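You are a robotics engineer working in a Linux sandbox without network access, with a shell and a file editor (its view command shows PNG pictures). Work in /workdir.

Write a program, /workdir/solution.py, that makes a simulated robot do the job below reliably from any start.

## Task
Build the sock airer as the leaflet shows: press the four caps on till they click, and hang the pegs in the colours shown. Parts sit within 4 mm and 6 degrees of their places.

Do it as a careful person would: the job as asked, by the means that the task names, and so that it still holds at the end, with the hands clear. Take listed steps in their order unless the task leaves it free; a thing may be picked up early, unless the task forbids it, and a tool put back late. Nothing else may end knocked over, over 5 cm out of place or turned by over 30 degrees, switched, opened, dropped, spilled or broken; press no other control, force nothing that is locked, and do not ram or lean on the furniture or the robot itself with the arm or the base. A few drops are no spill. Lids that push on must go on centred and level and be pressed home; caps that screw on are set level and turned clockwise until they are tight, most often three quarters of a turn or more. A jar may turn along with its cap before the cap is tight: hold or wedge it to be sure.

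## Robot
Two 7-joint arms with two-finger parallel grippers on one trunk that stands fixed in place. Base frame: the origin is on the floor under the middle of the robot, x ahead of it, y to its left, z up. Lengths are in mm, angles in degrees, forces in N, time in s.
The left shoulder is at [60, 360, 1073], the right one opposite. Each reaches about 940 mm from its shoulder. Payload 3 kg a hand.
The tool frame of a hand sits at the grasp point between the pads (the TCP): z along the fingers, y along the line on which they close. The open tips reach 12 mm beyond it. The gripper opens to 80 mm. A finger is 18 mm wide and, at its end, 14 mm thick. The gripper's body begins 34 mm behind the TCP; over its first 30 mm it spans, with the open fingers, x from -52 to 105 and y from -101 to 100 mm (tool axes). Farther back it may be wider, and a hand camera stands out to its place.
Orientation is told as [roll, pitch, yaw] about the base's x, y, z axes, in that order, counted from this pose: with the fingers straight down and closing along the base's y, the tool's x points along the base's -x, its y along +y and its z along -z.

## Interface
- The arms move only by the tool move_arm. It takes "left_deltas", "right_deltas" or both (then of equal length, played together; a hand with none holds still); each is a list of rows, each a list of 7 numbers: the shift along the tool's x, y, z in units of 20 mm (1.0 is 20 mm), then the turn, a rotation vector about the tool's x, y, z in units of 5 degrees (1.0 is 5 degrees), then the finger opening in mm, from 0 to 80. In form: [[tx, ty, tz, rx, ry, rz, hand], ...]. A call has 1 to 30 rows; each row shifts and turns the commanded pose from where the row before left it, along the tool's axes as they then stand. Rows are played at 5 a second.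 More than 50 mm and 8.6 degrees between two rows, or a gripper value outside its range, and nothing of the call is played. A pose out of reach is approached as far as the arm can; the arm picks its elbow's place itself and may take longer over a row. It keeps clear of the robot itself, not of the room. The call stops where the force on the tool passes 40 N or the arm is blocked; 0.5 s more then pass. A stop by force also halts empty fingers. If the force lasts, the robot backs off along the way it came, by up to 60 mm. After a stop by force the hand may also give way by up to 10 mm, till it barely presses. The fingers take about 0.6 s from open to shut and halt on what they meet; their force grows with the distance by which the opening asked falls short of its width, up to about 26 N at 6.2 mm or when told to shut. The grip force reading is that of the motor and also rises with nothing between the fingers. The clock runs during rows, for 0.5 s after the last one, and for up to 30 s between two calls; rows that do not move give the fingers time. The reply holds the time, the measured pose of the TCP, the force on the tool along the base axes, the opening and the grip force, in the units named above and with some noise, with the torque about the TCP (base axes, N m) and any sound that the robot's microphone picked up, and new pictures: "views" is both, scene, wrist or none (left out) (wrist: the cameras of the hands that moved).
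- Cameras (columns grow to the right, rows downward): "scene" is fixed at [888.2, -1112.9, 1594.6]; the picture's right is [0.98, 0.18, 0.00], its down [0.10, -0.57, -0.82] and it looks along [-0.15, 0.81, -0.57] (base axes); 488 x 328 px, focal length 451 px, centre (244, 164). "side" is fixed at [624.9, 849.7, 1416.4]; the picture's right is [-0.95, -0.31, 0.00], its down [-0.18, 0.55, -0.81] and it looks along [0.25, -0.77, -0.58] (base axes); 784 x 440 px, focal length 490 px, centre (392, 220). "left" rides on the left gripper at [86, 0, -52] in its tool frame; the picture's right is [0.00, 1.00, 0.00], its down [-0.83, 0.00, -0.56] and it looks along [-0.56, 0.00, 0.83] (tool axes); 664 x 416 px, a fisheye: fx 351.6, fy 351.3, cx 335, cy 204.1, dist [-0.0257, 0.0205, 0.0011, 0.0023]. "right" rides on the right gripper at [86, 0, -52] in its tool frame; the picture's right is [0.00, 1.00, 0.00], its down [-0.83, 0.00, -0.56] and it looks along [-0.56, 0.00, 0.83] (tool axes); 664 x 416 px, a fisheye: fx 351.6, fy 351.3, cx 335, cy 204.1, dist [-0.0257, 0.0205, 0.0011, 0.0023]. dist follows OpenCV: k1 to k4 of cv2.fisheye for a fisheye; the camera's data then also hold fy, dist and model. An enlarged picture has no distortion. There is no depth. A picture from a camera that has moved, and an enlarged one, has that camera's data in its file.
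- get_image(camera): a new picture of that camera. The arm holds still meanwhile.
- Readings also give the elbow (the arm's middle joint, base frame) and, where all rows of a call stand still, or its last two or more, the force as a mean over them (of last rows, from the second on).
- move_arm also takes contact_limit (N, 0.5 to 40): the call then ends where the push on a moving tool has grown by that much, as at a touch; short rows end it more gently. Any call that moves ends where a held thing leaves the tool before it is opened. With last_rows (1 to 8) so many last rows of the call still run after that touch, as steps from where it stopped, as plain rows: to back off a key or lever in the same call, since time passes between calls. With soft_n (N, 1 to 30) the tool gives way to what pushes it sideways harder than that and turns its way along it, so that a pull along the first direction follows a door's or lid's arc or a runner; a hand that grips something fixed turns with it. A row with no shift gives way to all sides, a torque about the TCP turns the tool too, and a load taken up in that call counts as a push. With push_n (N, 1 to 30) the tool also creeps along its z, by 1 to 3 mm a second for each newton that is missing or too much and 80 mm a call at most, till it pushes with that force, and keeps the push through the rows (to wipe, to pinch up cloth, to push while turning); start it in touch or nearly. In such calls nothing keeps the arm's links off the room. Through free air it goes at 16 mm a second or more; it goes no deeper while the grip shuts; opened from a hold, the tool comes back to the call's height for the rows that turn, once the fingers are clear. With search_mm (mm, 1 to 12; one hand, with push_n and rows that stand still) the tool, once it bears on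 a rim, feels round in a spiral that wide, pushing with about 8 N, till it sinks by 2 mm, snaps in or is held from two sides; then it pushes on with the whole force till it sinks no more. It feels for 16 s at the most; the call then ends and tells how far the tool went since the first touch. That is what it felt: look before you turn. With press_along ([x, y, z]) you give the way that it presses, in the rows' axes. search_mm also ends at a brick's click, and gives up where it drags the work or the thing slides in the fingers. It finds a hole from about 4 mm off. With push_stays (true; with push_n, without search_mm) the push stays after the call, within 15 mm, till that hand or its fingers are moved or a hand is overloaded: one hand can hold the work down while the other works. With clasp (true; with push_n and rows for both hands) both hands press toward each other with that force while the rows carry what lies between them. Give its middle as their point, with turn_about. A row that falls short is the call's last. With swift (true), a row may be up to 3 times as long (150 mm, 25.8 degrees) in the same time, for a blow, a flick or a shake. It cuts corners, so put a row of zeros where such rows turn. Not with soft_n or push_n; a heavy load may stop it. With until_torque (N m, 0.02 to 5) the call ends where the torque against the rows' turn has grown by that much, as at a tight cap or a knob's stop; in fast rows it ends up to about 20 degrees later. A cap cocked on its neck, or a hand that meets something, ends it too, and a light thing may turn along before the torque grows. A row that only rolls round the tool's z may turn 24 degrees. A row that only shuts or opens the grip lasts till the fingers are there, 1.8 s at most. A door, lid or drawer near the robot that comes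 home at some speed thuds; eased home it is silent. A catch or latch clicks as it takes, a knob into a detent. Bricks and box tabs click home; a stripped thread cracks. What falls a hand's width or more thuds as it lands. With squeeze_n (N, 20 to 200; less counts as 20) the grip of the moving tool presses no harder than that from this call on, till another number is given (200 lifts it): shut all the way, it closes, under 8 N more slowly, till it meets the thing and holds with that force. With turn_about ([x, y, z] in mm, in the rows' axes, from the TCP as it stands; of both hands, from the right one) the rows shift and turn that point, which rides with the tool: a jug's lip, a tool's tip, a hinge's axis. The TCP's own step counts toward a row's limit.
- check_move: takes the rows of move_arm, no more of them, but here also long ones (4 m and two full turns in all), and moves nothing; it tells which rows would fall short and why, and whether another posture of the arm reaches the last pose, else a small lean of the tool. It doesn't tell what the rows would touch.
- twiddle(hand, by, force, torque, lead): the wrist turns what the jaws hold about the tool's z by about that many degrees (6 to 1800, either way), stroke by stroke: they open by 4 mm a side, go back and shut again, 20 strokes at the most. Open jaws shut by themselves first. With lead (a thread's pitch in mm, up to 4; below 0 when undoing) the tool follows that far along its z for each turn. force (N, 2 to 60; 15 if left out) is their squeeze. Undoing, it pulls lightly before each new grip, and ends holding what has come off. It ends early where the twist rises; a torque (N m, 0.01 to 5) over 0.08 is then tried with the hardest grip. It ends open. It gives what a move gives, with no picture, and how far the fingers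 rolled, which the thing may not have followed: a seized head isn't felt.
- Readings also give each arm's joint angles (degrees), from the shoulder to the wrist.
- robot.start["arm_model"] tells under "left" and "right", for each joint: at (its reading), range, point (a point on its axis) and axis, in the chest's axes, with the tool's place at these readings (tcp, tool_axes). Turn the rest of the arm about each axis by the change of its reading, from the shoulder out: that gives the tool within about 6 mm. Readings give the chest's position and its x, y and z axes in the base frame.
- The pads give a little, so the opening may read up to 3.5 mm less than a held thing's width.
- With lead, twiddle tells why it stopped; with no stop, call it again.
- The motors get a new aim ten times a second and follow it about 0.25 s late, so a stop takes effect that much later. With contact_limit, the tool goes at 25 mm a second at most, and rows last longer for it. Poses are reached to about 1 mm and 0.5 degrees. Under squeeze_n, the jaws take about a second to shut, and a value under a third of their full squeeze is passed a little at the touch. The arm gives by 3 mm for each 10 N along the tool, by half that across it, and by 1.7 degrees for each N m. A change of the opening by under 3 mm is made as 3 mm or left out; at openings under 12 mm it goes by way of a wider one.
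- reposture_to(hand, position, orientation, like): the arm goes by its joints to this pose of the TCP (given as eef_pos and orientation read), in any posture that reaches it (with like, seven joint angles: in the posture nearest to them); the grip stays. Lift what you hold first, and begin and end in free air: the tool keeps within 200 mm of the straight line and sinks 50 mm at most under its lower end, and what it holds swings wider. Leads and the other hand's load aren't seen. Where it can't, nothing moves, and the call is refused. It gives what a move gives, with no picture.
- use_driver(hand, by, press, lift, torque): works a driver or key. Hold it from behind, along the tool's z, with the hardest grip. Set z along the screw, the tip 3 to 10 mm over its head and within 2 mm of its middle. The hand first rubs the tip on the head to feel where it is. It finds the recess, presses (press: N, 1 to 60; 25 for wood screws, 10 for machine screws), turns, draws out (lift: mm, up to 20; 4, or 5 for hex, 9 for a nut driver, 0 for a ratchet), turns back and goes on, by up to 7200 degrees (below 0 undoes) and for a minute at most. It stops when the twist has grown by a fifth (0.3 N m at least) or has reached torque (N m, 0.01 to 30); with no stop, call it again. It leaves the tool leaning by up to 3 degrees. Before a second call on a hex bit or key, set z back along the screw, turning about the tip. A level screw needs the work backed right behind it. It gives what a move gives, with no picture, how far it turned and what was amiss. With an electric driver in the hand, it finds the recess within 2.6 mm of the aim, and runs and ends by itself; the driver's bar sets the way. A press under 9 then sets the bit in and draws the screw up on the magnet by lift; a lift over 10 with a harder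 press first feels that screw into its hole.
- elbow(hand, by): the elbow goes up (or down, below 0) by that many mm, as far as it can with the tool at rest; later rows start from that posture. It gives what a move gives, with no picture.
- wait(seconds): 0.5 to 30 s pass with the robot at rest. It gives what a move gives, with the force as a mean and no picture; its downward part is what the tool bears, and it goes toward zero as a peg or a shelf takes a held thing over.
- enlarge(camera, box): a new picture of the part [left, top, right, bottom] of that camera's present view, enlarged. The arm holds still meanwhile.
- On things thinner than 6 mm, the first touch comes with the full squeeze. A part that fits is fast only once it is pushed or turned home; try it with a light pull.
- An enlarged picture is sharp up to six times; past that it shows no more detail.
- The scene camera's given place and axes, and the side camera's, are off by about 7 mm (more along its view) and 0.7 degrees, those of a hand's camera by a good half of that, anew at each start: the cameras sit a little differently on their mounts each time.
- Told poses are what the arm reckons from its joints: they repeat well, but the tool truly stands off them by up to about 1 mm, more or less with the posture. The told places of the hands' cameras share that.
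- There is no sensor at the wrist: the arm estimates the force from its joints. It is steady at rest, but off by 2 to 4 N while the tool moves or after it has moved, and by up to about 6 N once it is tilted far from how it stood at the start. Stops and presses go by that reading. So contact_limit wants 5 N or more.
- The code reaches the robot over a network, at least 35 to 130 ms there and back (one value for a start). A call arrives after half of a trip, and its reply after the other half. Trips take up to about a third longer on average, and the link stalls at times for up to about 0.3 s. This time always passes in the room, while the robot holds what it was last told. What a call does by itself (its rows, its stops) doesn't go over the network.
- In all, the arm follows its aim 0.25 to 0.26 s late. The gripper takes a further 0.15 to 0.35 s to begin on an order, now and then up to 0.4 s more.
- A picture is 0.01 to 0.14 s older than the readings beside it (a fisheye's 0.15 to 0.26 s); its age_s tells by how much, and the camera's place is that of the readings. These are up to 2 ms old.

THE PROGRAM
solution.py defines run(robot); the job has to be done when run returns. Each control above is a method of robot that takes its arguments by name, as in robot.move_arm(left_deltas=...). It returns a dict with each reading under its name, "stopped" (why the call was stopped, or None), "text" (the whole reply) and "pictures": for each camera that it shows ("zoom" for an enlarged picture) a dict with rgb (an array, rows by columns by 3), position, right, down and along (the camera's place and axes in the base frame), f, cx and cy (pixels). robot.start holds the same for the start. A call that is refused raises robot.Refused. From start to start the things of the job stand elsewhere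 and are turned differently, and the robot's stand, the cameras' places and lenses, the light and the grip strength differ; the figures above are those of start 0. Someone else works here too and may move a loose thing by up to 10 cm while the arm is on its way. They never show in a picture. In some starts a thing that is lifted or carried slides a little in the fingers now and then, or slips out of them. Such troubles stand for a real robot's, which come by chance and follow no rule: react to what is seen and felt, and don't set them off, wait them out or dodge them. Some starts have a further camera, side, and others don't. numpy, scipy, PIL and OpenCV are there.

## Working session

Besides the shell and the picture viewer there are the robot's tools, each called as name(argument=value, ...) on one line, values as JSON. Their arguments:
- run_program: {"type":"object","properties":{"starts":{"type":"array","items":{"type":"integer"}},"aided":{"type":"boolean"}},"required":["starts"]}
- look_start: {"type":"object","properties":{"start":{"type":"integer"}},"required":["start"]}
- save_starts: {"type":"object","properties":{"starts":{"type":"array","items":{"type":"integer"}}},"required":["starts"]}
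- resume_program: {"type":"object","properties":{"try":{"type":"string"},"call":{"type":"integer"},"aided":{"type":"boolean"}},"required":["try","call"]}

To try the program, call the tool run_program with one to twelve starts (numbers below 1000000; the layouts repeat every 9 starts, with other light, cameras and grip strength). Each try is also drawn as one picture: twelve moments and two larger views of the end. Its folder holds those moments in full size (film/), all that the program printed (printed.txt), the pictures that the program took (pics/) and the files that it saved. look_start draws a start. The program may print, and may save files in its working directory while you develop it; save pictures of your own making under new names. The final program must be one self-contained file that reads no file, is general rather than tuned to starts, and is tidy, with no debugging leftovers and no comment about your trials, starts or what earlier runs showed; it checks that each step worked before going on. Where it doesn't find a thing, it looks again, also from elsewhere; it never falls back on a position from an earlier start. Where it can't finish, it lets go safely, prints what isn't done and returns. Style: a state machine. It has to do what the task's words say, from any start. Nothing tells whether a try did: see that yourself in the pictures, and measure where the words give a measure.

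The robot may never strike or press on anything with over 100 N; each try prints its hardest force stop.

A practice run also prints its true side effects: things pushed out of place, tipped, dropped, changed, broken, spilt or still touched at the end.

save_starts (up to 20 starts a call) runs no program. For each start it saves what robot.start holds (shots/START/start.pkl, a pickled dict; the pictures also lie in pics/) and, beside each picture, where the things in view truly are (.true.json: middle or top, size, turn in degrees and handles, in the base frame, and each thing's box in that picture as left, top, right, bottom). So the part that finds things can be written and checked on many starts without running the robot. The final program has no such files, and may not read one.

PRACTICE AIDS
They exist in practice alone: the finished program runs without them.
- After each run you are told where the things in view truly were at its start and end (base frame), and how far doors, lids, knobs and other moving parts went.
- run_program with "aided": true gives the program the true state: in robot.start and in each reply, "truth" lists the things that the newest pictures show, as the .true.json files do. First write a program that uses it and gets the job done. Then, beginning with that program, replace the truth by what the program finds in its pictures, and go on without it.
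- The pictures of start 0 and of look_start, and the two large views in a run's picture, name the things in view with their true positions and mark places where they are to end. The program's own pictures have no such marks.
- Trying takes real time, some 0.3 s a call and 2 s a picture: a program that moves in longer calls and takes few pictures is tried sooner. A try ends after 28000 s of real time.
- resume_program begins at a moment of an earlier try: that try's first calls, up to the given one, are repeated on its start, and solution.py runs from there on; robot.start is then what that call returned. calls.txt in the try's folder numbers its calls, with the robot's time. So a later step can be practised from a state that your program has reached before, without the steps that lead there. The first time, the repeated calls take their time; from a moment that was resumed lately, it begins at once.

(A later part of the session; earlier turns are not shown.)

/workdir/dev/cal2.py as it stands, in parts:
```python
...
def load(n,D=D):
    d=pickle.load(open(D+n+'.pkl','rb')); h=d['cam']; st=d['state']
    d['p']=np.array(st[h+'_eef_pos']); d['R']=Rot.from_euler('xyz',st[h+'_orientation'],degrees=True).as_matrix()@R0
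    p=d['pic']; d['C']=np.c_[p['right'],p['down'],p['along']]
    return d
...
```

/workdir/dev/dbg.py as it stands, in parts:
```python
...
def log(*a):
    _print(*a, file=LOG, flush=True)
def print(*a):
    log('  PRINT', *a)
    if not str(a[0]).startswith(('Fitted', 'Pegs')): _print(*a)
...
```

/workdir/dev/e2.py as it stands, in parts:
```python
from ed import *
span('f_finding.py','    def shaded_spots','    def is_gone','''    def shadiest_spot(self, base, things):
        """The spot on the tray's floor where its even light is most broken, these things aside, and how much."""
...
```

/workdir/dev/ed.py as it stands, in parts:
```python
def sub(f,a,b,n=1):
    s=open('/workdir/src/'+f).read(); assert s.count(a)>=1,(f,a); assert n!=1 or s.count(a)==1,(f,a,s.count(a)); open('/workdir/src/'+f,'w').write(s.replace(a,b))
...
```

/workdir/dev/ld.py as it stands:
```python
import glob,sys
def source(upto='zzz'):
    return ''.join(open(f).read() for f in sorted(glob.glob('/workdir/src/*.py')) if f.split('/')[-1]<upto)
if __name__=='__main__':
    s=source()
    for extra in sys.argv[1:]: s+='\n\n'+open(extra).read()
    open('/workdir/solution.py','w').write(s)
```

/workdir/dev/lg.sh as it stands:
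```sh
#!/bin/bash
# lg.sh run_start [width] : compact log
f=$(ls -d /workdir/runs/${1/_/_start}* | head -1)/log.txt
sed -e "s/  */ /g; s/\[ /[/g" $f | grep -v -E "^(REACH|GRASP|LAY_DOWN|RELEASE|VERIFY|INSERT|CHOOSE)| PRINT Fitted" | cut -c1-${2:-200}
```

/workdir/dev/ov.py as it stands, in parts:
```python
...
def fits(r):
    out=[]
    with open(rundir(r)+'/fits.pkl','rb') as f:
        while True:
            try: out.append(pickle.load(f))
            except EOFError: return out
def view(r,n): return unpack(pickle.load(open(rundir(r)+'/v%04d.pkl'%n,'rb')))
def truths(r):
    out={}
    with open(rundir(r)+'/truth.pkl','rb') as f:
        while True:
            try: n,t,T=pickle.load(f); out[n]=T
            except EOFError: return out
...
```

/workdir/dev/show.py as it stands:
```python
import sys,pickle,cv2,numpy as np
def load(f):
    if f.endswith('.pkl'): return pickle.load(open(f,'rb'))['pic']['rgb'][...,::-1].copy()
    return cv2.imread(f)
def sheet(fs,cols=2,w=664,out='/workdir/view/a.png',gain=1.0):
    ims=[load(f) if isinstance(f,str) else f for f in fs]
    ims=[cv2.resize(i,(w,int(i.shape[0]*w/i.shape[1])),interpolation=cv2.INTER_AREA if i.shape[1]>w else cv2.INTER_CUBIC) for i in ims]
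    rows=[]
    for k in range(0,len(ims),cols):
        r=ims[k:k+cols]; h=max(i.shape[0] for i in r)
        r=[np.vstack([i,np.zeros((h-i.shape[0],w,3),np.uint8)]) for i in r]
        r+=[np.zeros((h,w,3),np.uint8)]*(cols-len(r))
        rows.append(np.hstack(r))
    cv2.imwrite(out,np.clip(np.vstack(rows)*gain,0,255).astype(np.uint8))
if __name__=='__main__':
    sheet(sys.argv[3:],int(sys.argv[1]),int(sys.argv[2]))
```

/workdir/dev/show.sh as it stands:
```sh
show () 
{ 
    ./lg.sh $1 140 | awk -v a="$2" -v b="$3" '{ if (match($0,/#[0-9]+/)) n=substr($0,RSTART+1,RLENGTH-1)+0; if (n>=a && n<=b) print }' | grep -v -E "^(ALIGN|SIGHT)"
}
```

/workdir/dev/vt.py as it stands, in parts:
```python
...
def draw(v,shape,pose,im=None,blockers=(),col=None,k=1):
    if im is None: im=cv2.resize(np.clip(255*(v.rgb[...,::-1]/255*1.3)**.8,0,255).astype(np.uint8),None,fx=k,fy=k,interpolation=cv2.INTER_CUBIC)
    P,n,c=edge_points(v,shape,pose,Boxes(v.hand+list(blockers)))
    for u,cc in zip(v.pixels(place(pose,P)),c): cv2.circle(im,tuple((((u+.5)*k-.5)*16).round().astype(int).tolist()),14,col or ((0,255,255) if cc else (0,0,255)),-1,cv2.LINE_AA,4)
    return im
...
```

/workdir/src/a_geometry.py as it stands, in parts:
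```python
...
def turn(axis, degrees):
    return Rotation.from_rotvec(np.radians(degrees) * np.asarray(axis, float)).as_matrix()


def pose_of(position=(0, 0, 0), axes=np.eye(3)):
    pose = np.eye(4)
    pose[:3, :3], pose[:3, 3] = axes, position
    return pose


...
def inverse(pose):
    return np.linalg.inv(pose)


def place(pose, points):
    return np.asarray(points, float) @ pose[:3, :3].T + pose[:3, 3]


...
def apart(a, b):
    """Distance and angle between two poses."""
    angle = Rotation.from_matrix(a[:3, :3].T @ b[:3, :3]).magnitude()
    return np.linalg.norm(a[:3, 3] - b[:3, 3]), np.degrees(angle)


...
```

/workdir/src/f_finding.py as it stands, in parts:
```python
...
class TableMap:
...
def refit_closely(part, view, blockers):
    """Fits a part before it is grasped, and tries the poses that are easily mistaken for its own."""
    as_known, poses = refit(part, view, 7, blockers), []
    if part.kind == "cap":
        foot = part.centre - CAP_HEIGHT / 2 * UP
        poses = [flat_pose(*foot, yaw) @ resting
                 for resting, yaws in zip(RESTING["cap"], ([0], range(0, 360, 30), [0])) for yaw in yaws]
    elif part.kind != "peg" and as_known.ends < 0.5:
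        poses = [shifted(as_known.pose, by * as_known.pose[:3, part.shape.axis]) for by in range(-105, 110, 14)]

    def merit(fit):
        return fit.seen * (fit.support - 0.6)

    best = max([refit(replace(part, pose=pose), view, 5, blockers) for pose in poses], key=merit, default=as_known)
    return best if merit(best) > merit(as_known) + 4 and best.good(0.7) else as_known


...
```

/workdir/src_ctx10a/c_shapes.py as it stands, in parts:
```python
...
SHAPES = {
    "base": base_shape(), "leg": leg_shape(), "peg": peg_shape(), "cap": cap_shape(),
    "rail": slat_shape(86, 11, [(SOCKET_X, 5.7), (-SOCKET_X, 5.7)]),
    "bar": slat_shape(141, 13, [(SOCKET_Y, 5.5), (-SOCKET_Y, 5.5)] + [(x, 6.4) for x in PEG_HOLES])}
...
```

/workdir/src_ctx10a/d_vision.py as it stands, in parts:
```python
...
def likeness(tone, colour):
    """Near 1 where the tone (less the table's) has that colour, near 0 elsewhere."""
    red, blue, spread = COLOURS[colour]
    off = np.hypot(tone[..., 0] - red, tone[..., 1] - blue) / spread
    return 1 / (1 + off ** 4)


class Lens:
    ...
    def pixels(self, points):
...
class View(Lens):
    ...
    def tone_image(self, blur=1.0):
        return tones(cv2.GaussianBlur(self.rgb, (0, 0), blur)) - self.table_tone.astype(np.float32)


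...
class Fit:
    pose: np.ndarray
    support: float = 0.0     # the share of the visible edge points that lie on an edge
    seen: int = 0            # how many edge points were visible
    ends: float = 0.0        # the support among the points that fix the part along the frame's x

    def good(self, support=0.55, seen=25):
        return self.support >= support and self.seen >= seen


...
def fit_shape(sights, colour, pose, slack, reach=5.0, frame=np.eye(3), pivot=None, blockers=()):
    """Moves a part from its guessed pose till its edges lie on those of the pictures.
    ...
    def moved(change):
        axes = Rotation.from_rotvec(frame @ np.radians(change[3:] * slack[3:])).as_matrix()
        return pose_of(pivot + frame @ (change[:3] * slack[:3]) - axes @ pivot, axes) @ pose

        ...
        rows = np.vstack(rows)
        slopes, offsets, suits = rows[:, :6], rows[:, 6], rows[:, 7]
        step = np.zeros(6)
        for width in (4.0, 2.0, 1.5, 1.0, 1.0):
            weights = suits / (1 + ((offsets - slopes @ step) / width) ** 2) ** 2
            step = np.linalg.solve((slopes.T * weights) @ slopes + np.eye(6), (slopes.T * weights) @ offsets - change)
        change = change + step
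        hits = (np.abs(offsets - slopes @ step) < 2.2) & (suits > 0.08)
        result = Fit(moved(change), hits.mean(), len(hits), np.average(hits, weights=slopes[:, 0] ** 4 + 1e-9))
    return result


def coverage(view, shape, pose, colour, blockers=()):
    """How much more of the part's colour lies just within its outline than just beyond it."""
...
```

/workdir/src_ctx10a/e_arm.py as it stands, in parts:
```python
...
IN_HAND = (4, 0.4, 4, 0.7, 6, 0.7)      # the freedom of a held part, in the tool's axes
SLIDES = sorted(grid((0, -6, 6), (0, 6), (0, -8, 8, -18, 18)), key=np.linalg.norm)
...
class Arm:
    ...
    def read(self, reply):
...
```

View /workdir/view/a.png

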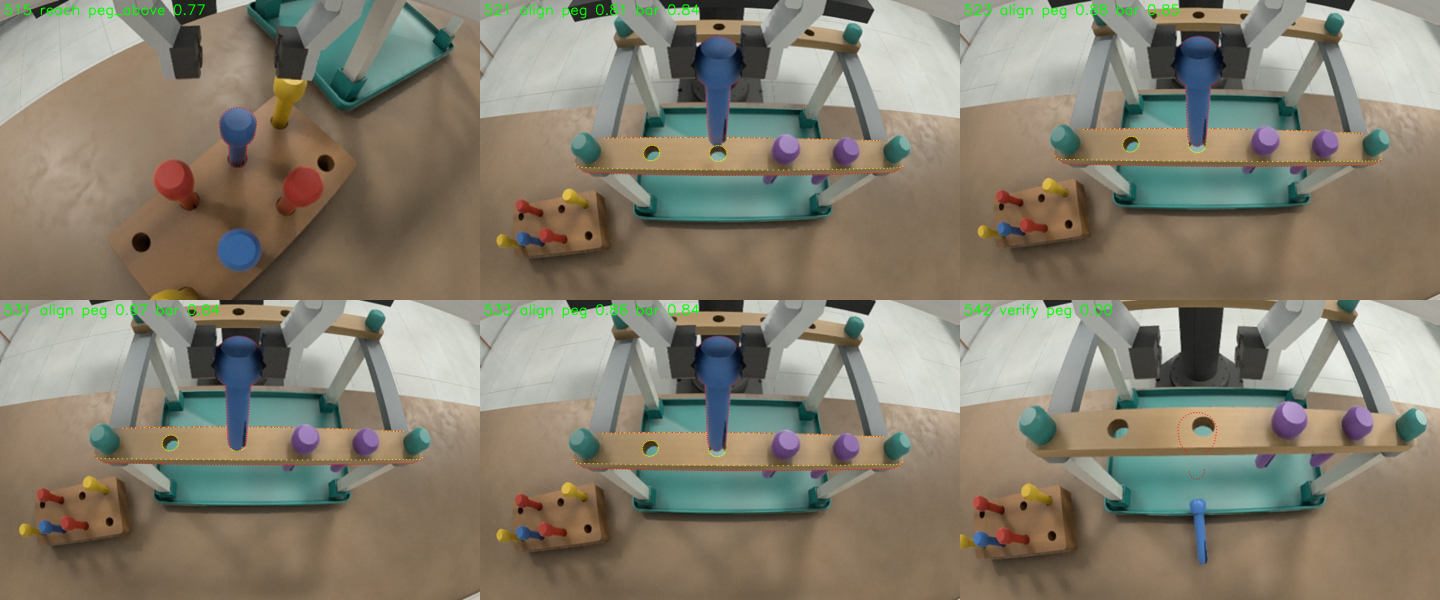

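```bash
cd /workdir/dev; cat vt.py | head -30; cat > t29.py <<'EOF'
exec(open('/workdir/dev/ov.py').read().split("if __name__")[0])
r=sys.argv[1]; ims=[]
for n in map(int,sys.argv[2:]):
    F=[f for f in fits(r) if f['n']==n and f['kind']=='peg']; v=view(r,n)
    print(n,[(round(f['fit'][1],2),f['fit'][2],np.round(Rotation.from_matrix(f['frame'].T@f['fit'][0][:3,:3]@f['pose'][:3,:3].T@f['frame']).as_rotvec(degrees=True)[1],1)) for f in F[:8]],len(F))
    c=v.pixels(place(F[0]['pose'],SHAPES['peg'].centre)).astype(int)
    for pose in (F[0]['pose'],F[0]['fit'][0]):
        im=draw(v,SHAPES['peg'],pose,None,F[0]['blockers'],k=3); ims.append(im[(c[1]-70)*3:(c[1]+110)*3,(c[0]-45)*3:(c[0]+45)*3][::-1,::-1])
cv2.imwrite('/workdir/view/a.png',np.hstack(ims))
EOF
python3 t29.py 030_306 521 531 533
```

```text
import ld,pickle,sys
exec(ld.source())
from show import sheet
np.set_printoptions(precision=2,suppress=True,linewidth=200)
def told(p): return pose_of(p['position'],Rotation.from_matrix(np.c_[p['right'],p['down'],p['along']]).as_matrix())
def epose(e): return pose_of(e[:3],Rotation.from_rotvec(np.radians(e[3:6])).as_matrix())
def loadv(f,e=np.zeros(6),tone=(.2,-.25,4.3)):
    d=pickle.load(open(f,'rb')); h=d['cam']; st=d['state']
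    tool=pose_of(st[h+'_eef_pos'],Rotation.from_euler('xyz',st[h+'_orientation'],degrees=True).as_matrix()@FINGERS_DOWN)
    cam=told(d['pic']); cam[:3,3]=place(tool,(86,0,-52))
    if isinstance(e,np.ndarray) and e.ndim==1:
        M=pose_of((86,0,-52),np.array([[0,1,0],[-.827,0,-.562],[-.562,0,.827]]).T); e=M@epose(e)@inverse(M)
    v=View(d['pic'],tool@e@inverse(tool)@cam,np.array(tone),placed_boxes(tool,hand_boxes(st[h+'_grip_width']))); v.tool=tool; v.state=st; v.opening=st[h+'_grip_width']
    return v
def draw(v,shape,pose,im=None,blockers=(),col=None,k=1):
    if im is None: im=cv2.resize(np.clip(255*(v.rgb[...,::-1]/255*1.3)**.8,0,255).astype(np.uint8),None,fx=k,fy=k,interpolation=cv2.INTER_CUBIC)
    P,n,c=edge_points(v,shape,pose,Boxes(v.hand+list(blockers)))
    for u,cc in zip(v.pixels(place(pose,P)),c): cv2.circle(im,tuple((((u+.5)*k-.5)*16).round().astype(int).tolist()),14,col or ((0,255,255) if cc else (0,0,255)),-1,cv2.LINE_AA,4)
    return im
FLAT=(10,10,.01,.01,.01,5)
521 [(np.float64(0.71), 72, np.float64(-0.5)), (np.float64(0.71), 72, np.float64(-0.5)), (np.float64(0.71), 72, np.float64(-0.5)), (np.float64(0.69), 71, np.float64(-0.6)), (np.float64(0.72), 72, np.float64(7.4)), (np.float64(0.53), 83, np.float64(1.0)), (np.float64(0.69), 72, np.float64(-0.4)), (np.float64(0.49), 68, np.float64(-5.4))] 30
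531 [(np.float64(0.95), 76, np.float64(7.8)), (np.float64(0.97), 75, np.float64(8.0)), (np.float64(0.82), 71, np.float64(4.1)), (np.float64(0.92), 76, np.float64(7.7)), (np.float64(0.84), 69, np.float64(11.5)), (np.float64(0.97), 76, np.float64(-0.1)), (np.float64(0.95), 76, np.float64(8.1)), (np.float64(0.68), 73, np.float64(4.0))] 13
533 [(np.float64(0.8), 76, np.float64(5.0)), (np.float64(0.65), 72, np.float64(3.2)), (np.float64(0.81), 75, np.float64(2.1)), (np.float64(0.8), 75, np.float64(4.9)), (np.float64(0.78), 69, np.float64(8.3)), (np.float64(0.8), 76, np.float64(-2.9)), (np.float64(0.84), 76, np.float64(5.3)), (np.float64(0.64), 72, np.float64(0.8))] 30
```

View /workdir/view/a.png

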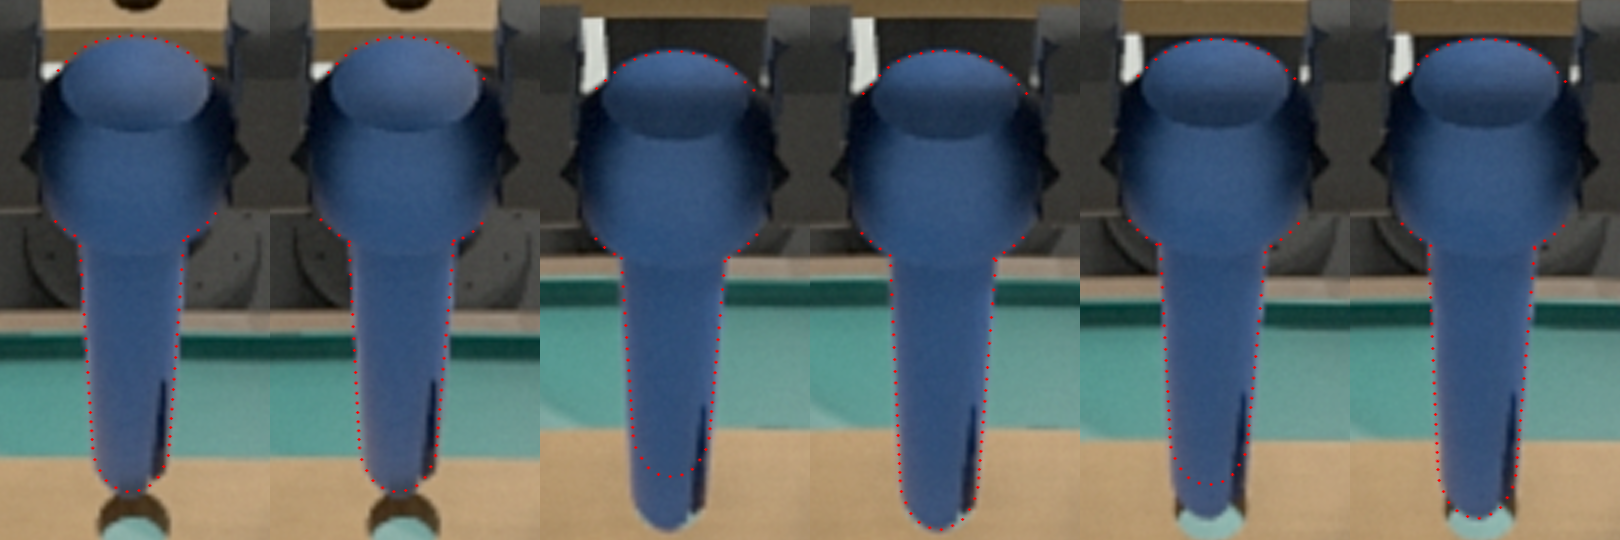

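```bash
cd /workdir/dev; cat > t30.py <<'EOF'
import glob,re,sys
from collections import Counter,defaultdict
C=defaultdict(Counter)
for f in sorted(sum([glob.glob('/workdir/runs/%s_*/log.txt'%r) for r in sys.argv[1:]],[])):
    kind=None; cur=None
    for l in open(f):
        if l.startswith('  PLAN'): kind=l.split()[2]
        if l[0]!=' ':
            if cur is not None:
                C[kind][cur+'>'+l.split()[0]]+=1
                if cur!='.' and kind=='peg': print(f.split('/')[3],n,cur,l.split()[0])
            cur='' if l.startswith('INSERT') else None; n=l.split()[1] if len(l.split())>1 else ''
        elif cur is not None and re.match(r'   #\d+ t=\d+ [lr] \d',l): cur+='S' if 'STOP' in l else '.'
for k in C: print(k,dict(C[k]))
EOF
python3 t30.py 030 025
```

```text
025_start103 #364 SSS ALIGN
025_start105 #427 SSS ALIGN
025_start106 #490 SSS ALIGN
030_start302 #399 S. RELEASE
030_start302 #426 SSS ALIGN
030_start303 #459 ... RELEASE
030_start303 #702 S RECOVER
030_start306 #523 SSS ALIGN
030_start306 #533 SS. RELEASE
030_start307 #405 SSS ALIGN
030_start308 #480 SS. ALIGN
030_start308 #571 SSS ALIGN
030_start311 #445 SSS ALIGN
030_start311 #454 SSS ALIGN
030_start311 #463 SSS ALIGN
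leg {'.>RELEASE': 58, 'SS.>RELEASE': 5, 'S.>RELEASE': 16, 'SS>RELEASE': 1, 'SSS>ALIGN': 10}
rail {'.>RELEASE': 40}
bar {'.>RELEASE': 38, '...>ALIGN': 1}
cap {'.>PRESS': 75, 'SS>PRESS': 1}
peg {'.>RELEASE': 144, 'SSS>ALIGN': 10, 'S.>RELEASE': 1, '...>RELEASE': 1, 'S>RECOVER': 1, 'SS.>RELEASE': 1, 'SS.>ALIGN': 1}
```

```bash
cd /workdir/dev; cat > t31.py <<'EOF'
"""collect in-hand cases"""
exec(open('/workdir/dev/ov.py').read().split("if __name__")[0])
import re
cases=[]
for d in sorted(glob.glob('/workdir/runs/030_*')+glob.glob('/workdir/runs/025_*')):
    r=d.split('/')[-1].replace('start',''); T=truths(r); seen=set()
    for f in fits(r):
        if f['state']=='align' and f['frame'][0,0]!=1 and f['n'] not in seen:
            seen.add(f['n']); c=place(f['pose'],SHAPES[f['kind']].centre)
            t=min((t for t in T.get(f['n'],[]) if f['kind'] in t['name'].split()[-1]),key=lambda t:np.linalg.norm(c-t['centre']),default=None)
            cases.append((r,f,t if t and np.linalg.norm(c-t['centre'])<20 else None))
pickle.dump(cases,open('inhand.pkl','wb'))
print(Counter((f['kind'],t is not None) for r,f,t in cases)); print([t for r,f,t in cases if t and f['kind']=='peg'][0])
EOF
python3 t31.py; source show.sh; show 030_311 440 472 | cut -c1-110;  show 030_303 452 468 | cut -c1-110
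```

```text
Counter({('peg', True): 192, ('leg', True): 127, ('cap', False): 112, ('bar', True): 52, ('rail', True): 49, ('peg', False): 40})
{'name': 'purple dolly peg', 'centre': [760.0, 84.0, 1003.0], 'size': [20.0, 20.0, 83.0], 'yaw': -58.0, 'tilt': 0, 'foot_top_z': [961.0, 1044.0]}
 #440 t=715 r [830.4, -286.5, 827.4] F [-0.7, -2.4, -0.5] w 18.6 
 load #443 peg best 0.84 slid [0.3 0.4 0.4] [0.3 -4.6 -0. ] cpu 1.0
 fit #443 bar 0.87/363 e0.9 moved [-0.2 0.3 0. ] [-0. 0. 0.] err [0.5 0.4 -0. ]
 load #445 peg best 0.88 slid [-0.3 0.2 -0.1] [0.4 1.4 0. ] cpu 0.1
 fit #445 bar 0.85/345 e0.9 moved [-0.1 -0.2 0. ] [0. 0. 0.] err [0.4 0.2 -0. ]
 #447 t=724 r 12 [765.5, -26.0, 1026.3] F [-0.7, -2.0, 0.2] w 18.6 STOP 
 #448 t=726 r 12 [765.2, -25.7, 1026.1] F [-1.8, -1.7, 0.9] w 18.6 STOP 
 #449 t=728 r 16 [764.5, -24.8, 1025.9] F [0.0, -2.3, 0.7] w 18.6 STOP 
 load #452 peg best 0.87 slid [-0.3 -0.1 -0.3] [-1.1 2.1 -0.2] cpu 0.0
 fit #452 bar 0.88/349 e0.9 moved [0.3 0.1 0. ] [0. 0. 0.1] err [0.7 0.2 -0. ]
 load #454 peg best 0.85 slid [0.3 0. -0.1] [-0.1 -1.4 -0. ] cpu 0.5
 fit #454 bar 0.88/352 e0.9 moved [-0.2 0.1 0. ] [-0. 0. -0.] err [0.5 0.3 -0. ]
 #456 t=736 r 12 [763.3, -25.9, 1025.7] F [1.1, -3.1, 2.5] w 18.6 STOP 
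 #457 t=737 r 12 [763.5, -25.7, 1025.8] F [1.8, -1.8, 2.2] w 18.6 STOP 
 #458 t=739 r 16 [763.2, -26.1, 1025.4] F [1.2, -1.8, 1.8] w 18.6 STOP 
 load #461 peg best 0.92 slid [-0.3 -0. -0.5] [-0.3 4.5 -0.1] cpu 0.4
 fit #461 bar 0.87/337 e0.9 moved [-0.3 0.3 0. ] [-0. 0. -0.2] err [0.3 0.6 -0. ]
 load #463 peg best 0.81 slid [-0.1 -0.1 0.1] [0.1 -1. -0. ] cpu 1.0
 fit #463 bar 0.88/355 e0.9 moved [0.3 -0.1 0. ] [-0. 0. 0.] err [0.6 0.5 -0. ]
 #467 t=750 r 12 [768.1, -24.2, 1025.8] F [0.8, -1.7, 0.4] w 18.6 STOP 
 #468 t=751 r 12 [767.4, -24.2, 1025.7] F [-0.3, -1.3, 0.2] w 18.6 STOP 
 #469 t=753 r 16 [767.4, -23.8, 1025.5] F [-0.4, -2.4, 1.4] w 18.6 STOP 
 load #472 peg best 0.83 slid [0.3 0.1 -0.3] [0.2 1.2 0. ] cpu 0.9
 fit #472 bar 0.89/347 e0.9 moved [-0.2 -0. -0. ] [0. 0. -0.] err [1.4 0.5 -0. ]
 #454 t=772 r [774.5, -380.4, 829.3] F [-1.9, -1.7, 1.5] w 18.7 
 load #457 peg best 0.91 slid [5. 0. 1.1] [0. -22.1 -0. ] err [-11.8 0.6 3.8] cpu 1.0
 fit #457 bar 0.76/450 e0.7 moved [-0.4 -0.6 0. ] [-0. -0. -0.] err [0.5 0.7 0. ]
 !! #459 purple dolly peg is at [774.0, 76.0, 1003.0] model [762.3 76.5 1002.3] HELD
 load #459 peg best 0.83 slid [-0.7 -0.1 0.5] [0.1 -0.6 -0. ] err [-12.1 0.6 -1.6] cpu 0.9
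 fit #459 bar 0.84/250 e0.9 moved [0.2 0.1 0. ] [-0. 0. -0.1] err [0.5 0.8 0. ]
 #461 t=787 r 12 [759.3, 75.7, 963.5] F [-2.9, -0.9, 13.8] w 18.5 
 #462 t=788 r 12 [758.9, 76.4, 962.5] F [-1.6, -1.8, 20.9] w 18.5 
 #463 t=789 r 16 [758.4, 76.7, 961.3] F [-0.8, -1.3, 24.3] w 18.5 
 #464 t=791 r [758.3, 76.8, 960.8] F [-2.4, -0.8, 0.2] w 32.5 HEARD thud
 !! #466 purple dolly peg is at [723.0, 77.0, 754.0] model [762.5 76.8 918. ] 
 fit #466 peg 0.00/38 e0.0 moved [0. 0. 0.] [-0. 0. 0.] 
 fit #468 peg 0.12/40 e0.2 moved [2.3 -0.5 -0.3] [0.4 2.1 -0. ] 
 TROUBLE the purple peg 1 of the far bar is not in its place
 PRINT Setback in VERIFY: the purple peg 1 of the far bar is not in its place
RECOVER #468 t=795
LOOK_ROUND #468 t=795
```

```bash
cd /workdir/dev; cat > e4.py <<'EOF'
from ed import *
sub('d_vision.py','''    ends: float = 0.0        # the support among the points that fix the part along the frame's x
''','''    firm: tuple = (0,) * 6   # for each shift and turn, the support among the points that fix it
''')
sub('d_vision.py','''        result = Fit(moved(change), hits.mean(), len(hits), np.average(hits, weights=slopes[:, 0] ** 4 + 1e-9))
''','''        telling = slopes ** 4 + 1e-9
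        result = Fit(moved(change), hits.mean(), len(hits), hits @ telling / telling.sum(0))
''')
sub('f_finding.py','as_known.ends < 0.5','as_known.firm[0] < 0.5')
EOF
python3 e4.py; sed -i 's/f\.ends/f.firm[0]/' dbg.py; cat > t32.py <<'EOF'
exec(open('/workdir/dev/ov.py').read().split("if __name__")[0])
part=int(sys.argv[1]); out=[]
for k,(r,f,t) in enumerate([c for c in pickle.load(open('inhand.pkl','rb')) if c[1]['kind']=='peg']):
    if k%2!=part: continue
    v=view(r,f['n']); tool=pose_of(f['pivot'],f['frame']); hold=inverse(tool)@f['pose']; res=[]
    for dx,dz,swing in SLIDES:
        fit=fit_shape([(v,SHAPES['peg'])],f['colour'],tool@pose_of((dx,0,dz),turn(Y,swing))@hold,IN_HAND,4,f['frame'],f['pivot'],f['blockers'])
        res.append((fit.pose,fit.support,fit.seen,np.array(fit.firm),coverage(v,SHAPES['peg'],fit.pose,f['colour'],f['blockers'])))
    out.append((r,f['n'],f['colour'],tool,hold,t,res))
pickle.dump(out,open('inhand%d.pkl'%part,'wb'))
EOF
export OMP_NUM_THREADS=1; time (python3 t32.py 0 & python3 t32.py 1; wait); cat > t33.py <<'EOF'
import ld,pickle,sys
exec(ld.source()); np.set_printoptions(precision=1,suppress=True,linewidth=200)
D=pickle.load(open('inhand0.pkl','rb'))+pickle.load(open('inhand1.pkl','rb'))
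def run(name,merit,stop):
    E=[];N=[];bad=[]
    for r,n,col,tool,hold,t,res in D:
        if not t: continue
        found=[]
        for pose,sup,seen,firm,cov in res:
            s,a=apart(pose@inverse(hold),tool); found.append((merit(sup*(seen>=25),firm,cov,s,a),pose))
            if found[-1][0]>stop: break
        pose=max(found,key=lambda x:x[0])[1]; e=tool[:3,:3].T@(place(pose,SHAPES['peg'].centre)-t['centre']); E.append(e); N.append(len(found))
        if abs(e[0])>1.6: bad.append('%s:%d %s %.1f'%(r,n,col[0],e[0]))
    E=np.array(E); print(name,'mean',E.mean(0),'sd',E.std(0).round(2).tolist(),'fits %.1f'%np.mean(N),len(bad),bad[:14])
run('old',lambda s,f,c,d,a:s-min(.03*d+.015*a,.2),.8)
run('firm',lambda s,f,c,d,a:(s+f[4])/2-min(.03*d+.015*a,.2),.8)
run('firm2',lambda s,f,c,d,a:(s+f[4]+f[0])/3-min(.02*d+.004*a,.2),.85)
run('all',lambda s,f,c,d,a:(s+f[4]+f[0])/3,2)
run('cov',lambda s,f,c,d,a:(s+f[4]+c)/3-min(.02*d+.004*a,.2),2)
EOF
python3 t33.py
```

```text
old mean [-0.7  0.   0.4] sd [1.38, 0.62, 1.3] fits 4.2 36 ['025_100:412 p -2.6', '025_103:364 p -1.7', '025_104:379 p -2.2', '025_104:397 p -1.8', '025_108:396 p -1.9', '030_302:397 p -1.9', '030_303:459 p -8.8', '030_304:494 b -2.1', '030_306:485 p -2.7', '030_307:385 p -3.3', '030_307:403 p -5.1', '030_307:414 p -3.0', '030_307:454 b -2.8', '030_307:487 r -1.8']
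firm mean [-0.5  0.   0.5] sd [1.48, 0.62, 1.33] fits 13.3 33 ['025_100:412 p -2.6', '025_104:379 p -2.2', '025_105:425 b 6.3', '025_108:396 p -1.9', '030_303:459 p -8.9', '030_306:485 p -2.7', '030_307:385 p -3.8', '030_307:403 p -3.7', '030_307:414 p -2.0', '030_307:454 b -2.8', '030_307:487 r -1.8', '030_308:462 p -1.9', '030_311:408 p -2.3', '030_311:524 r -3.8']
firm2 mean [-0.6 -0.   0.5] sd [1.67, 0.62, 1.38] fits 13.6 43 ['025_100:412 p -2.6', '025_103:364 p -1.9', '025_104:379 p -2.2', '025_104:397 p -1.7', '025_104:471 r -4.4', '025_105:425 b 6.3', '025_108:396 p -1.9', '025_108:453 b 5.2', '030_302:397 p -1.9', '030_302:531 y 2.2', '030_303:459 p -8.9', '030_305:409 b 3.2', '030_306:485 p -2.7', '030_307:385 p -3.8']
all mean [-0.5 -0.   0.7] sd [1.71, 0.63, 1.5] fits 30.0 46 ['025_100:412 p -2.7', '025_103:364 p -1.9', '025_104:379 p -2.1', '025_104:397 p -1.9', '025_104:471 r -4.3', '025_105:425 b 6.3', '025_105:438 b 5.4', '025_108:418 p -1.7', '025_108:453 b 5.2', '030_302:531 y 2.2', '030_303:459 p -2.2', '030_303:746 y -4.5', '030_305:409 b 3.2', '030_306:485 p -2.7']
cov mean [-0.6 -0.   0.5] sd [1.5, 0.61, 1.2] fits 30.0 35 ['025_100:412 p -2.6', '025_104:379 p -2.0', '025_104:471 r -4.4', '025_105:425 b 6.3', '030_303:459 p -8.9', '030_306:485 p -2.7', '030_307:385 p -3.8', '030_307:403 p -3.7', '030_307:414 p -2.0', '030_307:454 b -2.7', '030_307:487 r -4.0', '030_308:462 p -1.9', '030_308:849 y -2.6', '030_311:408 p -2.1']
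real	1m52.986s
user	3m41.642s
sys	0m0.251s
```

```bash
cd /workdir/dev; cat > t34.py <<'EOF'
exec(open('/workdir/dev/ov.py').read().split("if __name__")[0])
C=[c for c in pickle.load(open('inhand.pkl','rb')) if c[1]['kind']=='peg' and c[2]]
last={}
for r,f,t in C:
    first=f['n']-last.get(r,-99)>12; last[r]=f['n']
    if not first: continue
    v=view(r,f['n']); tool=pose_of(f['pivot'],f['frame']); hold=inverse(tool)@f['pose']
    err=lambda pose:tool[:3,:3].T@(place(pose,SHAPES['peg'].centre)-t['centre'])
    o=[]
    for slack in (IN_HAND,(.05,.4,.05,.7,6,.7),(.05,.4,2,.7,6,.7)):
        fit=fit_shape([(v,SHAPES['peg'])],f['colour'],f['pose'],slack,4,f['frame'],f['pivot'],f['blockers'])
        d=inverse(tool)@fit.pose@inverse(hold)
        o.append([*err(fit.pose),fit.support,fit.firm[4],d[0,3],d[2,3],Rotation.from_matrix(d[:3,:3]).as_rotvec(degrees=True)[1]])
    last.setdefault('rows',[]).append((r,f['n'],f['colour'],t['tilt'],err(f['pose']),np.array(o)))
R=last['rows']; pickle.dump(R,open('rows.pkl','wb'))
E=np.array([x[4] for x in R]); O=np.array([x[5] for x in R])
mad=lambda a:1.48*np.median(np.abs(a-np.median(a,0)),0)
print('prior',np.median(E,0),mad(E),E.std(0))
for k in range(3): print(np.median(O[:,k],0),mad(O[:,k]),O[:,k].std(0)[:3])
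print(Counter(x[3] for x in R))
for x in R:
    if abs(x[5][1,0])>1.5 or abs(x[4][0])>2.5 or x[5][1,4]<.5: print(*x[:4],x[4],x[5][0],x[5][1,[0,2,3,4,7]])
EOF
export OMP_NUM_THREADS=1; python3 t34.py | cut -c1-190
```

```text
prior [-0.37 -0.04  0.51] [0.71 0.67 0.46] [0.76 0.73 0.44]
[-0.41 -0.    0.48  0.93  0.82 -0.2  -0.12  0.46] [0.82 0.54 0.72 0.06 0.27 1.04 0.56 0.56] [1.09 0.59 0.81]
[-0.36  0.02  0.39  0.88  0.7  -0.01 -0.01  0.17] [0.75 0.52 0.43 0.11 0.45 0.01 0.02 0.59] [1.02 0.58 0.54]
[-0.27 -0.    0.27  0.92  0.79 -0.   -0.22  0.33] [0.71 0.54 0.41 0.07 0.31 0.   0.33 0.49] [0.92 0.58 0.65]
Counter({0: 81, 1: 38, 4: 4, 3: 3, 2: 3, 6: 1})
025_100 412 purple 0 [0.13 0.23 1.23] [-2.62 -0.01  3.28  0.82  0.88 -3.49  1.62  1.15] [-2.52 -0.44  0.73  0.01 -4.2 ]
025_100 467 blue 0 [-0.25 -0.55  0.45] [-0.84 -0.62  1.07  0.92  0.81 -1.18  0.41  0.86] [-1.    0.16  0.8   0.   -1.08]
025_100 500 red 1 [ 0.6  -0.15  0.01] [-0.33 -0.1   1.53  0.93  0.49 -1.91  1.17  1.4 ] [1.28 0.27 0.82 0.39 0.98]
025_100 524 yellow 1 [ 0.18 -1.1   0.03] [ 0.27 -0.72  0.12  0.92  0.83 -0.28  0.02  0.53] [-0.1  -0.03  0.88  0.18 -0.4 ]
025_100 540 yellow 0 [-0.31 -0.14  1.26] [ 0.11 -0.25  0.87  0.92  0.3  -0.16 -0.49  0.81] [-0.75  1.16  0.82  0.01 -0.6 ]
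025_102 620 red 1 [ 0.24 -0.15  0.95] [ 1.14  0.1   0.09  0.97  0.5   0.97 -0.84 -0.12] [0.26 0.92 0.94 0.32 0.05]
025_103 488 yellow 0 [ 1.19 -0.    0.61] [ 1.36 -0.11  0.17  0.99  0.88 -0.24 -0.5   0.57] [ 0.82  0.53  0.79  0.3  -0.52]
025_104 397 purple 0 [-0.26  0.19  0.76] [-1.75  0.4   0.77  0.89  0.54 -0.26  0.49 -1.8 ] [-0.52  0.68  0.83  0.39 -0.39]
025_104 435 blue 0 [-0.18 -0.76  0.17] [-0.58 -0.67  0.48  0.9   0.23 -0.2   0.35 -0.28] [-0.36  0.16  0.88  0.28 -0.27]
025_104 471 red 0 [-0.05  0.62  1.26] [-0.42  0.94  1.82  0.85  0.14 -0.84  0.39  0.66] [-0.13  1.24  0.84  0.15 -0.12]
025_104 491 yellow 0 [-0.26  0.05  0.46] [ 0.04  0.38  0.47  0.96  0.38  0.14 -0.02  0.22] [0.18 0.54 0.94 0.26 0.61]
025_104 513 yellow 0 [-0.33  0.96  0.45] [0.31 0.93 0.93 0.94 0.51 0.18 0.4  0.65] [2.75 0.85 0.85 0.   4.32]
025_105 391 purple 0 [0.09 0.71 1.55] [ 0.09  0.71  1.15  0.82  0.82 -0.71 -0.8   1.08] [-1.18  0.79  0.67  0.48 -1.95]
025_105 406 purple 1 [-0.62  1.22  0.73] [-1.33  1.37  1.1   0.9   0.62 -1.32  0.17  0.86] [-2.5  -0.03  0.92  0.5  -2.7 ]
025_105 425 blue 0 [1.07 0.77 0.8 ] [ 1.51  1.34  0.12  0.75  0.39  0.76 -0.62 -0.45] [ 0.92  0.75  0.79  0.47 -0.21]
025_105 493 red 0 [0.61 0.51 1.02] [ 0.78  0.57  1.51  0.93  0.06 -0.22  0.41  0.55] [1.23 1.18 0.94 0.18 0.85]
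025_105 529 yellow 1 [ 0.92 -0.16  1.17] [ 1.59  0.11  1.15  0.96  0.39  0.07 -0.12  0.84] [1.49 1.25 0.95 0.39 0.81]
025_106 456 purple 3 [-1.   -1.94  0.17] [-0.6   0.39  0.56  0.89  0.54 -1.36 -0.19  2.53] [-1.51 -0.04  0.7   0.01 -0.73]
025_106 488 purple 4 [ 0.14 -2.05  1.21] [-1.28 -0.07 -0.46  0.91  0.31  1.34 -0.48 -4.04] [-1.83  0.38  0.91  0.27 -2.87]
025_108 396 purple 1 [0.13 0.19 0.19] [-1.9   0.05  1.82  0.96  0.95 -2.72  1.24  1.07] [-0.23 -0.02  0.82  0.21 -0.56]
025_108 453 blue 0 [-0.1  -0.76  0.29] [ 1.39 -1.14 -0.78  0.79  0.59  1.33 -1.1   0.23] [0.23 0.34 0.61 0.31 0.48]
025_108 473 red 0 [-0.85 -0.41  0.2 ] [-0.41 -0.4  -0.26  0.88  0.49  0.61 -0.46 -0.24] [-0.89  0.17  0.87  0.24 -0.03]
025_108 488 red 0 [-0.23 -1.3  -0.25] [ 0.48 -1.15 -0.83  0.82  0.52  0.68 -0.59  0.04] [-0.25 -0.27  0.75  0.25 -0.01]
025_108 506 yellow 1 [-0.76 -0.64  0.47] [-0.48 -0.68 -0.01  0.89  0.42  0.41 -0.45 -0.18] [-0.88  0.42  0.91  0.23 -0.15]
030_300 495 purple 0 [-0.29 -0.14  1.07] [-1.16 -0.3   1.28  0.89  0.23 -1.19  0.1   0.47] [-2.13  0.31  0.8   0.   -2.69]
030_300 529 blue 0 [-0.48 -0.03  0.46] [-1.76  0.01  0.91  1.    1.   -1.72  0.29  0.63] [-3.13 -0.69  0.81  0.02 -3.88]
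030_301 554 yellow 0 [-0.08  0.32  0.7 ] [ 0.2   0.08  0.24  1.    1.    0.28 -0.45  0.01] [-0.34  0.61  0.97  0.49 -0.34]
030_302 397 purple 1 [0.21 0.21 1.14] [-1.78 -0.02  0.21  0.84  0.01 -0.19 -0.24 -2.61] [-2.56  0.02  0.84  0.19 -4.02]
030_302 491 red 1 [-1.22  0.1  -0.34] [-0.82  0.58 -0.07  0.89  0.16  0.44  0.29 -0.07] [1.1  0.44 0.79 0.   3.3 ]
030_302 531 yellow 1 [-0.16  0.85 -0.03] [ 1.03  0.49 -0.23  0.94  0.62  0.89 -0.25  0.42] [0.92 0.16 0.9  0.2  1.49]
030_303 652 blue 0 [-0.17  0.2   0.58] [-0.05  0.28 -0.19  0.84  0.41  0.79 -0.64 -0.96] [-0.62  0.48  0.86  0.48 -0.63]
030_303 700 red 0 [-0.43 -0.67  0.54] [-0.43 -0.51  0.22  0.97  0.75 -0.12 -0.33  0.16] [-1.38  0.33  0.86  0.01 -1.32]
030_303 746 yellow 1 [-1.25  0.15  0.28] [ 0.08 -0.21 -0.32  0.93  0.45  1.11 -0.63  0.3 ] [-0.53  0.39  0.95  0.44  1.  ]
030_304 438 purple 4 [-1.31 -1.64  0.18] [-1.49  0.46  0.96  0.89  0.46 -2.02  0.21  2.63] [-2.44 -0.3   0.72  0.13 -1.67]
030_304 573 yellow 0 [-0.78  0.75  0.1 ] [-0.02  0.52 -0.23  0.95  0.3   0.54 -0.33  0.32] [-0.37  0.1   0.95  0.3   0.61]
030_305 375 purple 0 [ 0.27 -0.7   0.1 ] [-0.18 -0.73  0.08  0.84  0.47 -0.62 -0.08  0.23] [-1.76 -0.69  0.88  0.08 -2.96]
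030_305 469 red 1 [-0.6  0.4  0.8] [-0.52 -0.03  0.77  0.92  0.1   0.21  0.01 -0.19] [-0.09  0.87  0.92  0.4   0.7 ]
030_307 385 purple 1 [-0.53 -0.51  0.97] [-5.32  0.06  1.79  0.81  0.26 -2.61  2.21 -3.49] [-3.12 -0.7   0.77  0.13 -4.18]
030_307 487 red 0 [-0.18  0.32  0.25] [-1.82  0.36  0.5   0.93  0.19 -1.63  0.25 -0.02] [-3.97 -1.38  0.83  0.3  -5.56]
030_307 527 yellow 0 [-1.32 -0.94 -0.03] [-0.05 -0.63  0.08  0.93  0.24  0.61 -0.    0.92] [1.1  0.35 0.87 0.29 3.38]
030_308 448 purple 0 [-0.4  -1.17  0.6 ] [-1.3  -1.33  1.15  0.94  0.75 -1.28  0.41  0.55] [-2.17 -0.1   0.85  0.01 -2.59]
030_308 478 blue 1 [-1.72 -1.81  0.72] [-0.64 -1.18 -0.84  0.69  0.22  1.69 -1.43 -0.86] [-1.89  0.68  0.59  0.2  -0.23]
030_308 791 red 0 [-2.58 -1.24  0.76] [-0.39 -1.18 -0.32  1.    1.    1.94 -1.38  0.54] [-1.08  2.51  1.    1.    3.18]
030_308 831 yellow 0 [-1.81 -0.8   0.13] [-0.68 -1.3  -0.75  1.    1.    1.15 -0.87 -0.03] [-2.02 -0.13  0.97  1.   -0.45]
030_308 849 yellow 0 [-2.64 -0.27  1.19] [-0.72 -1.25 -0.23  1.    1.    1.89 -1.46  0.06] [-3.19  0.48  0.74  0.94 -1.26]
030_309 450 blue 0 [-0.5   0.01  0.14] [-0.98 -0.03 -0.    0.97  0.44 -0.75 -0.23  0.39] [-0.65  0.07  0.75  0.44 -0.2 ]
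030_310 414 purple 1 [-0.26  0.26  0.12] [-0.92 -0.24  0.62  0.83  0.72 -1.2   0.32  0.78] [-1.12 -0.22  0.8   0.06 -1.24]
030_311 406 purple 1 [ 0.43 -0.22  0.83] [-2.07 -0.08  2.76  0.96  0.91 -3.3   1.49  1.22] [-0.33  0.38  0.75  0.18 -1.19]
030_311 424 purple 0 [-0.1   0.22  0.6 ] [-1.3   0.12  0.99  0.83  0.19 -1.41  0.31  0.29] [-1.91 -0.11  0.77  0.02 -2.59]
030_311 503 red 1 [ 0.32 -0.46  0.8 ] [-0.04 -0.32  0.72  0.97  0.42 -0.63 -0.07  0.4 ] [-2.04  0.72  0.9   0.53 -3.39]
030_311 524 red 0 [ 0.44 -0.31  1.22] [ 0.27  0.05  1.62  0.9   0.18 -0.95  0.12  1.13] [-1.35  0.51  0.77  0.   -2.6 ]
030_311 561 yellow 0 [-0.17  0.43 -0.13] [ 0.04  0.25  0.33  0.9   0.41 -0.58  0.32  1.11] [ 0.4  -0.03  0.89  0.42  0.81]
```

```bash
cd /workdir/dev; cat > t35.py <<'EOF'
exec(open('/workdir/dev/ov.py').read().split("if __name__")[0])
C={(r,f['n']):f for r,f,t in pickle.load(open('inhand.pkl','rb'))}
ims=[]
for a in sys.argv[1:]:
    r,n=a.split(':'); f=C[r,int(n)]; v=view(r,int(n))
    fit=fit_shape([(v,SHAPES['peg'])],f['colour'],f['pose'],IN_HAND,4,f['frame'],f['pivot'],f['blockers'])
    c=v.pixels(place(f['pose'],(0,0,8))).astype(int)
    im=draw(v,SHAPES['peg'],f['pose'],None,f['blockers'],col=(0,255,0),k=4); im=draw(v,SHAPES['peg'],fit.pose,im,f['blockers'],k=4)
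    cut=lambda im:im[(c[1]-30)*4:(c[1]+30)*4,(c[0]-22)*4:(c[0]+22)*4][::-1,::-1]
    like=cv2.cvtColor(cv2.resize((255*likeness(v.tone_image(.7),f['colour'])).astype(np.uint8),None,fx=4,fy=4),cv2.COLOR_GRAY2BGR)
    ims.append(np.vstack([cut(im),cut(like)]))
cv2.imwrite('/workdir/view/a.png',np.hstack(ims))
EOF
python3 t35.py 030_307:385 030_302:397 025_105:493 030_305:469 030_307:487 030_311:524 025_104:471 030_306:521 030_311:443
```

```text
(no output)
```

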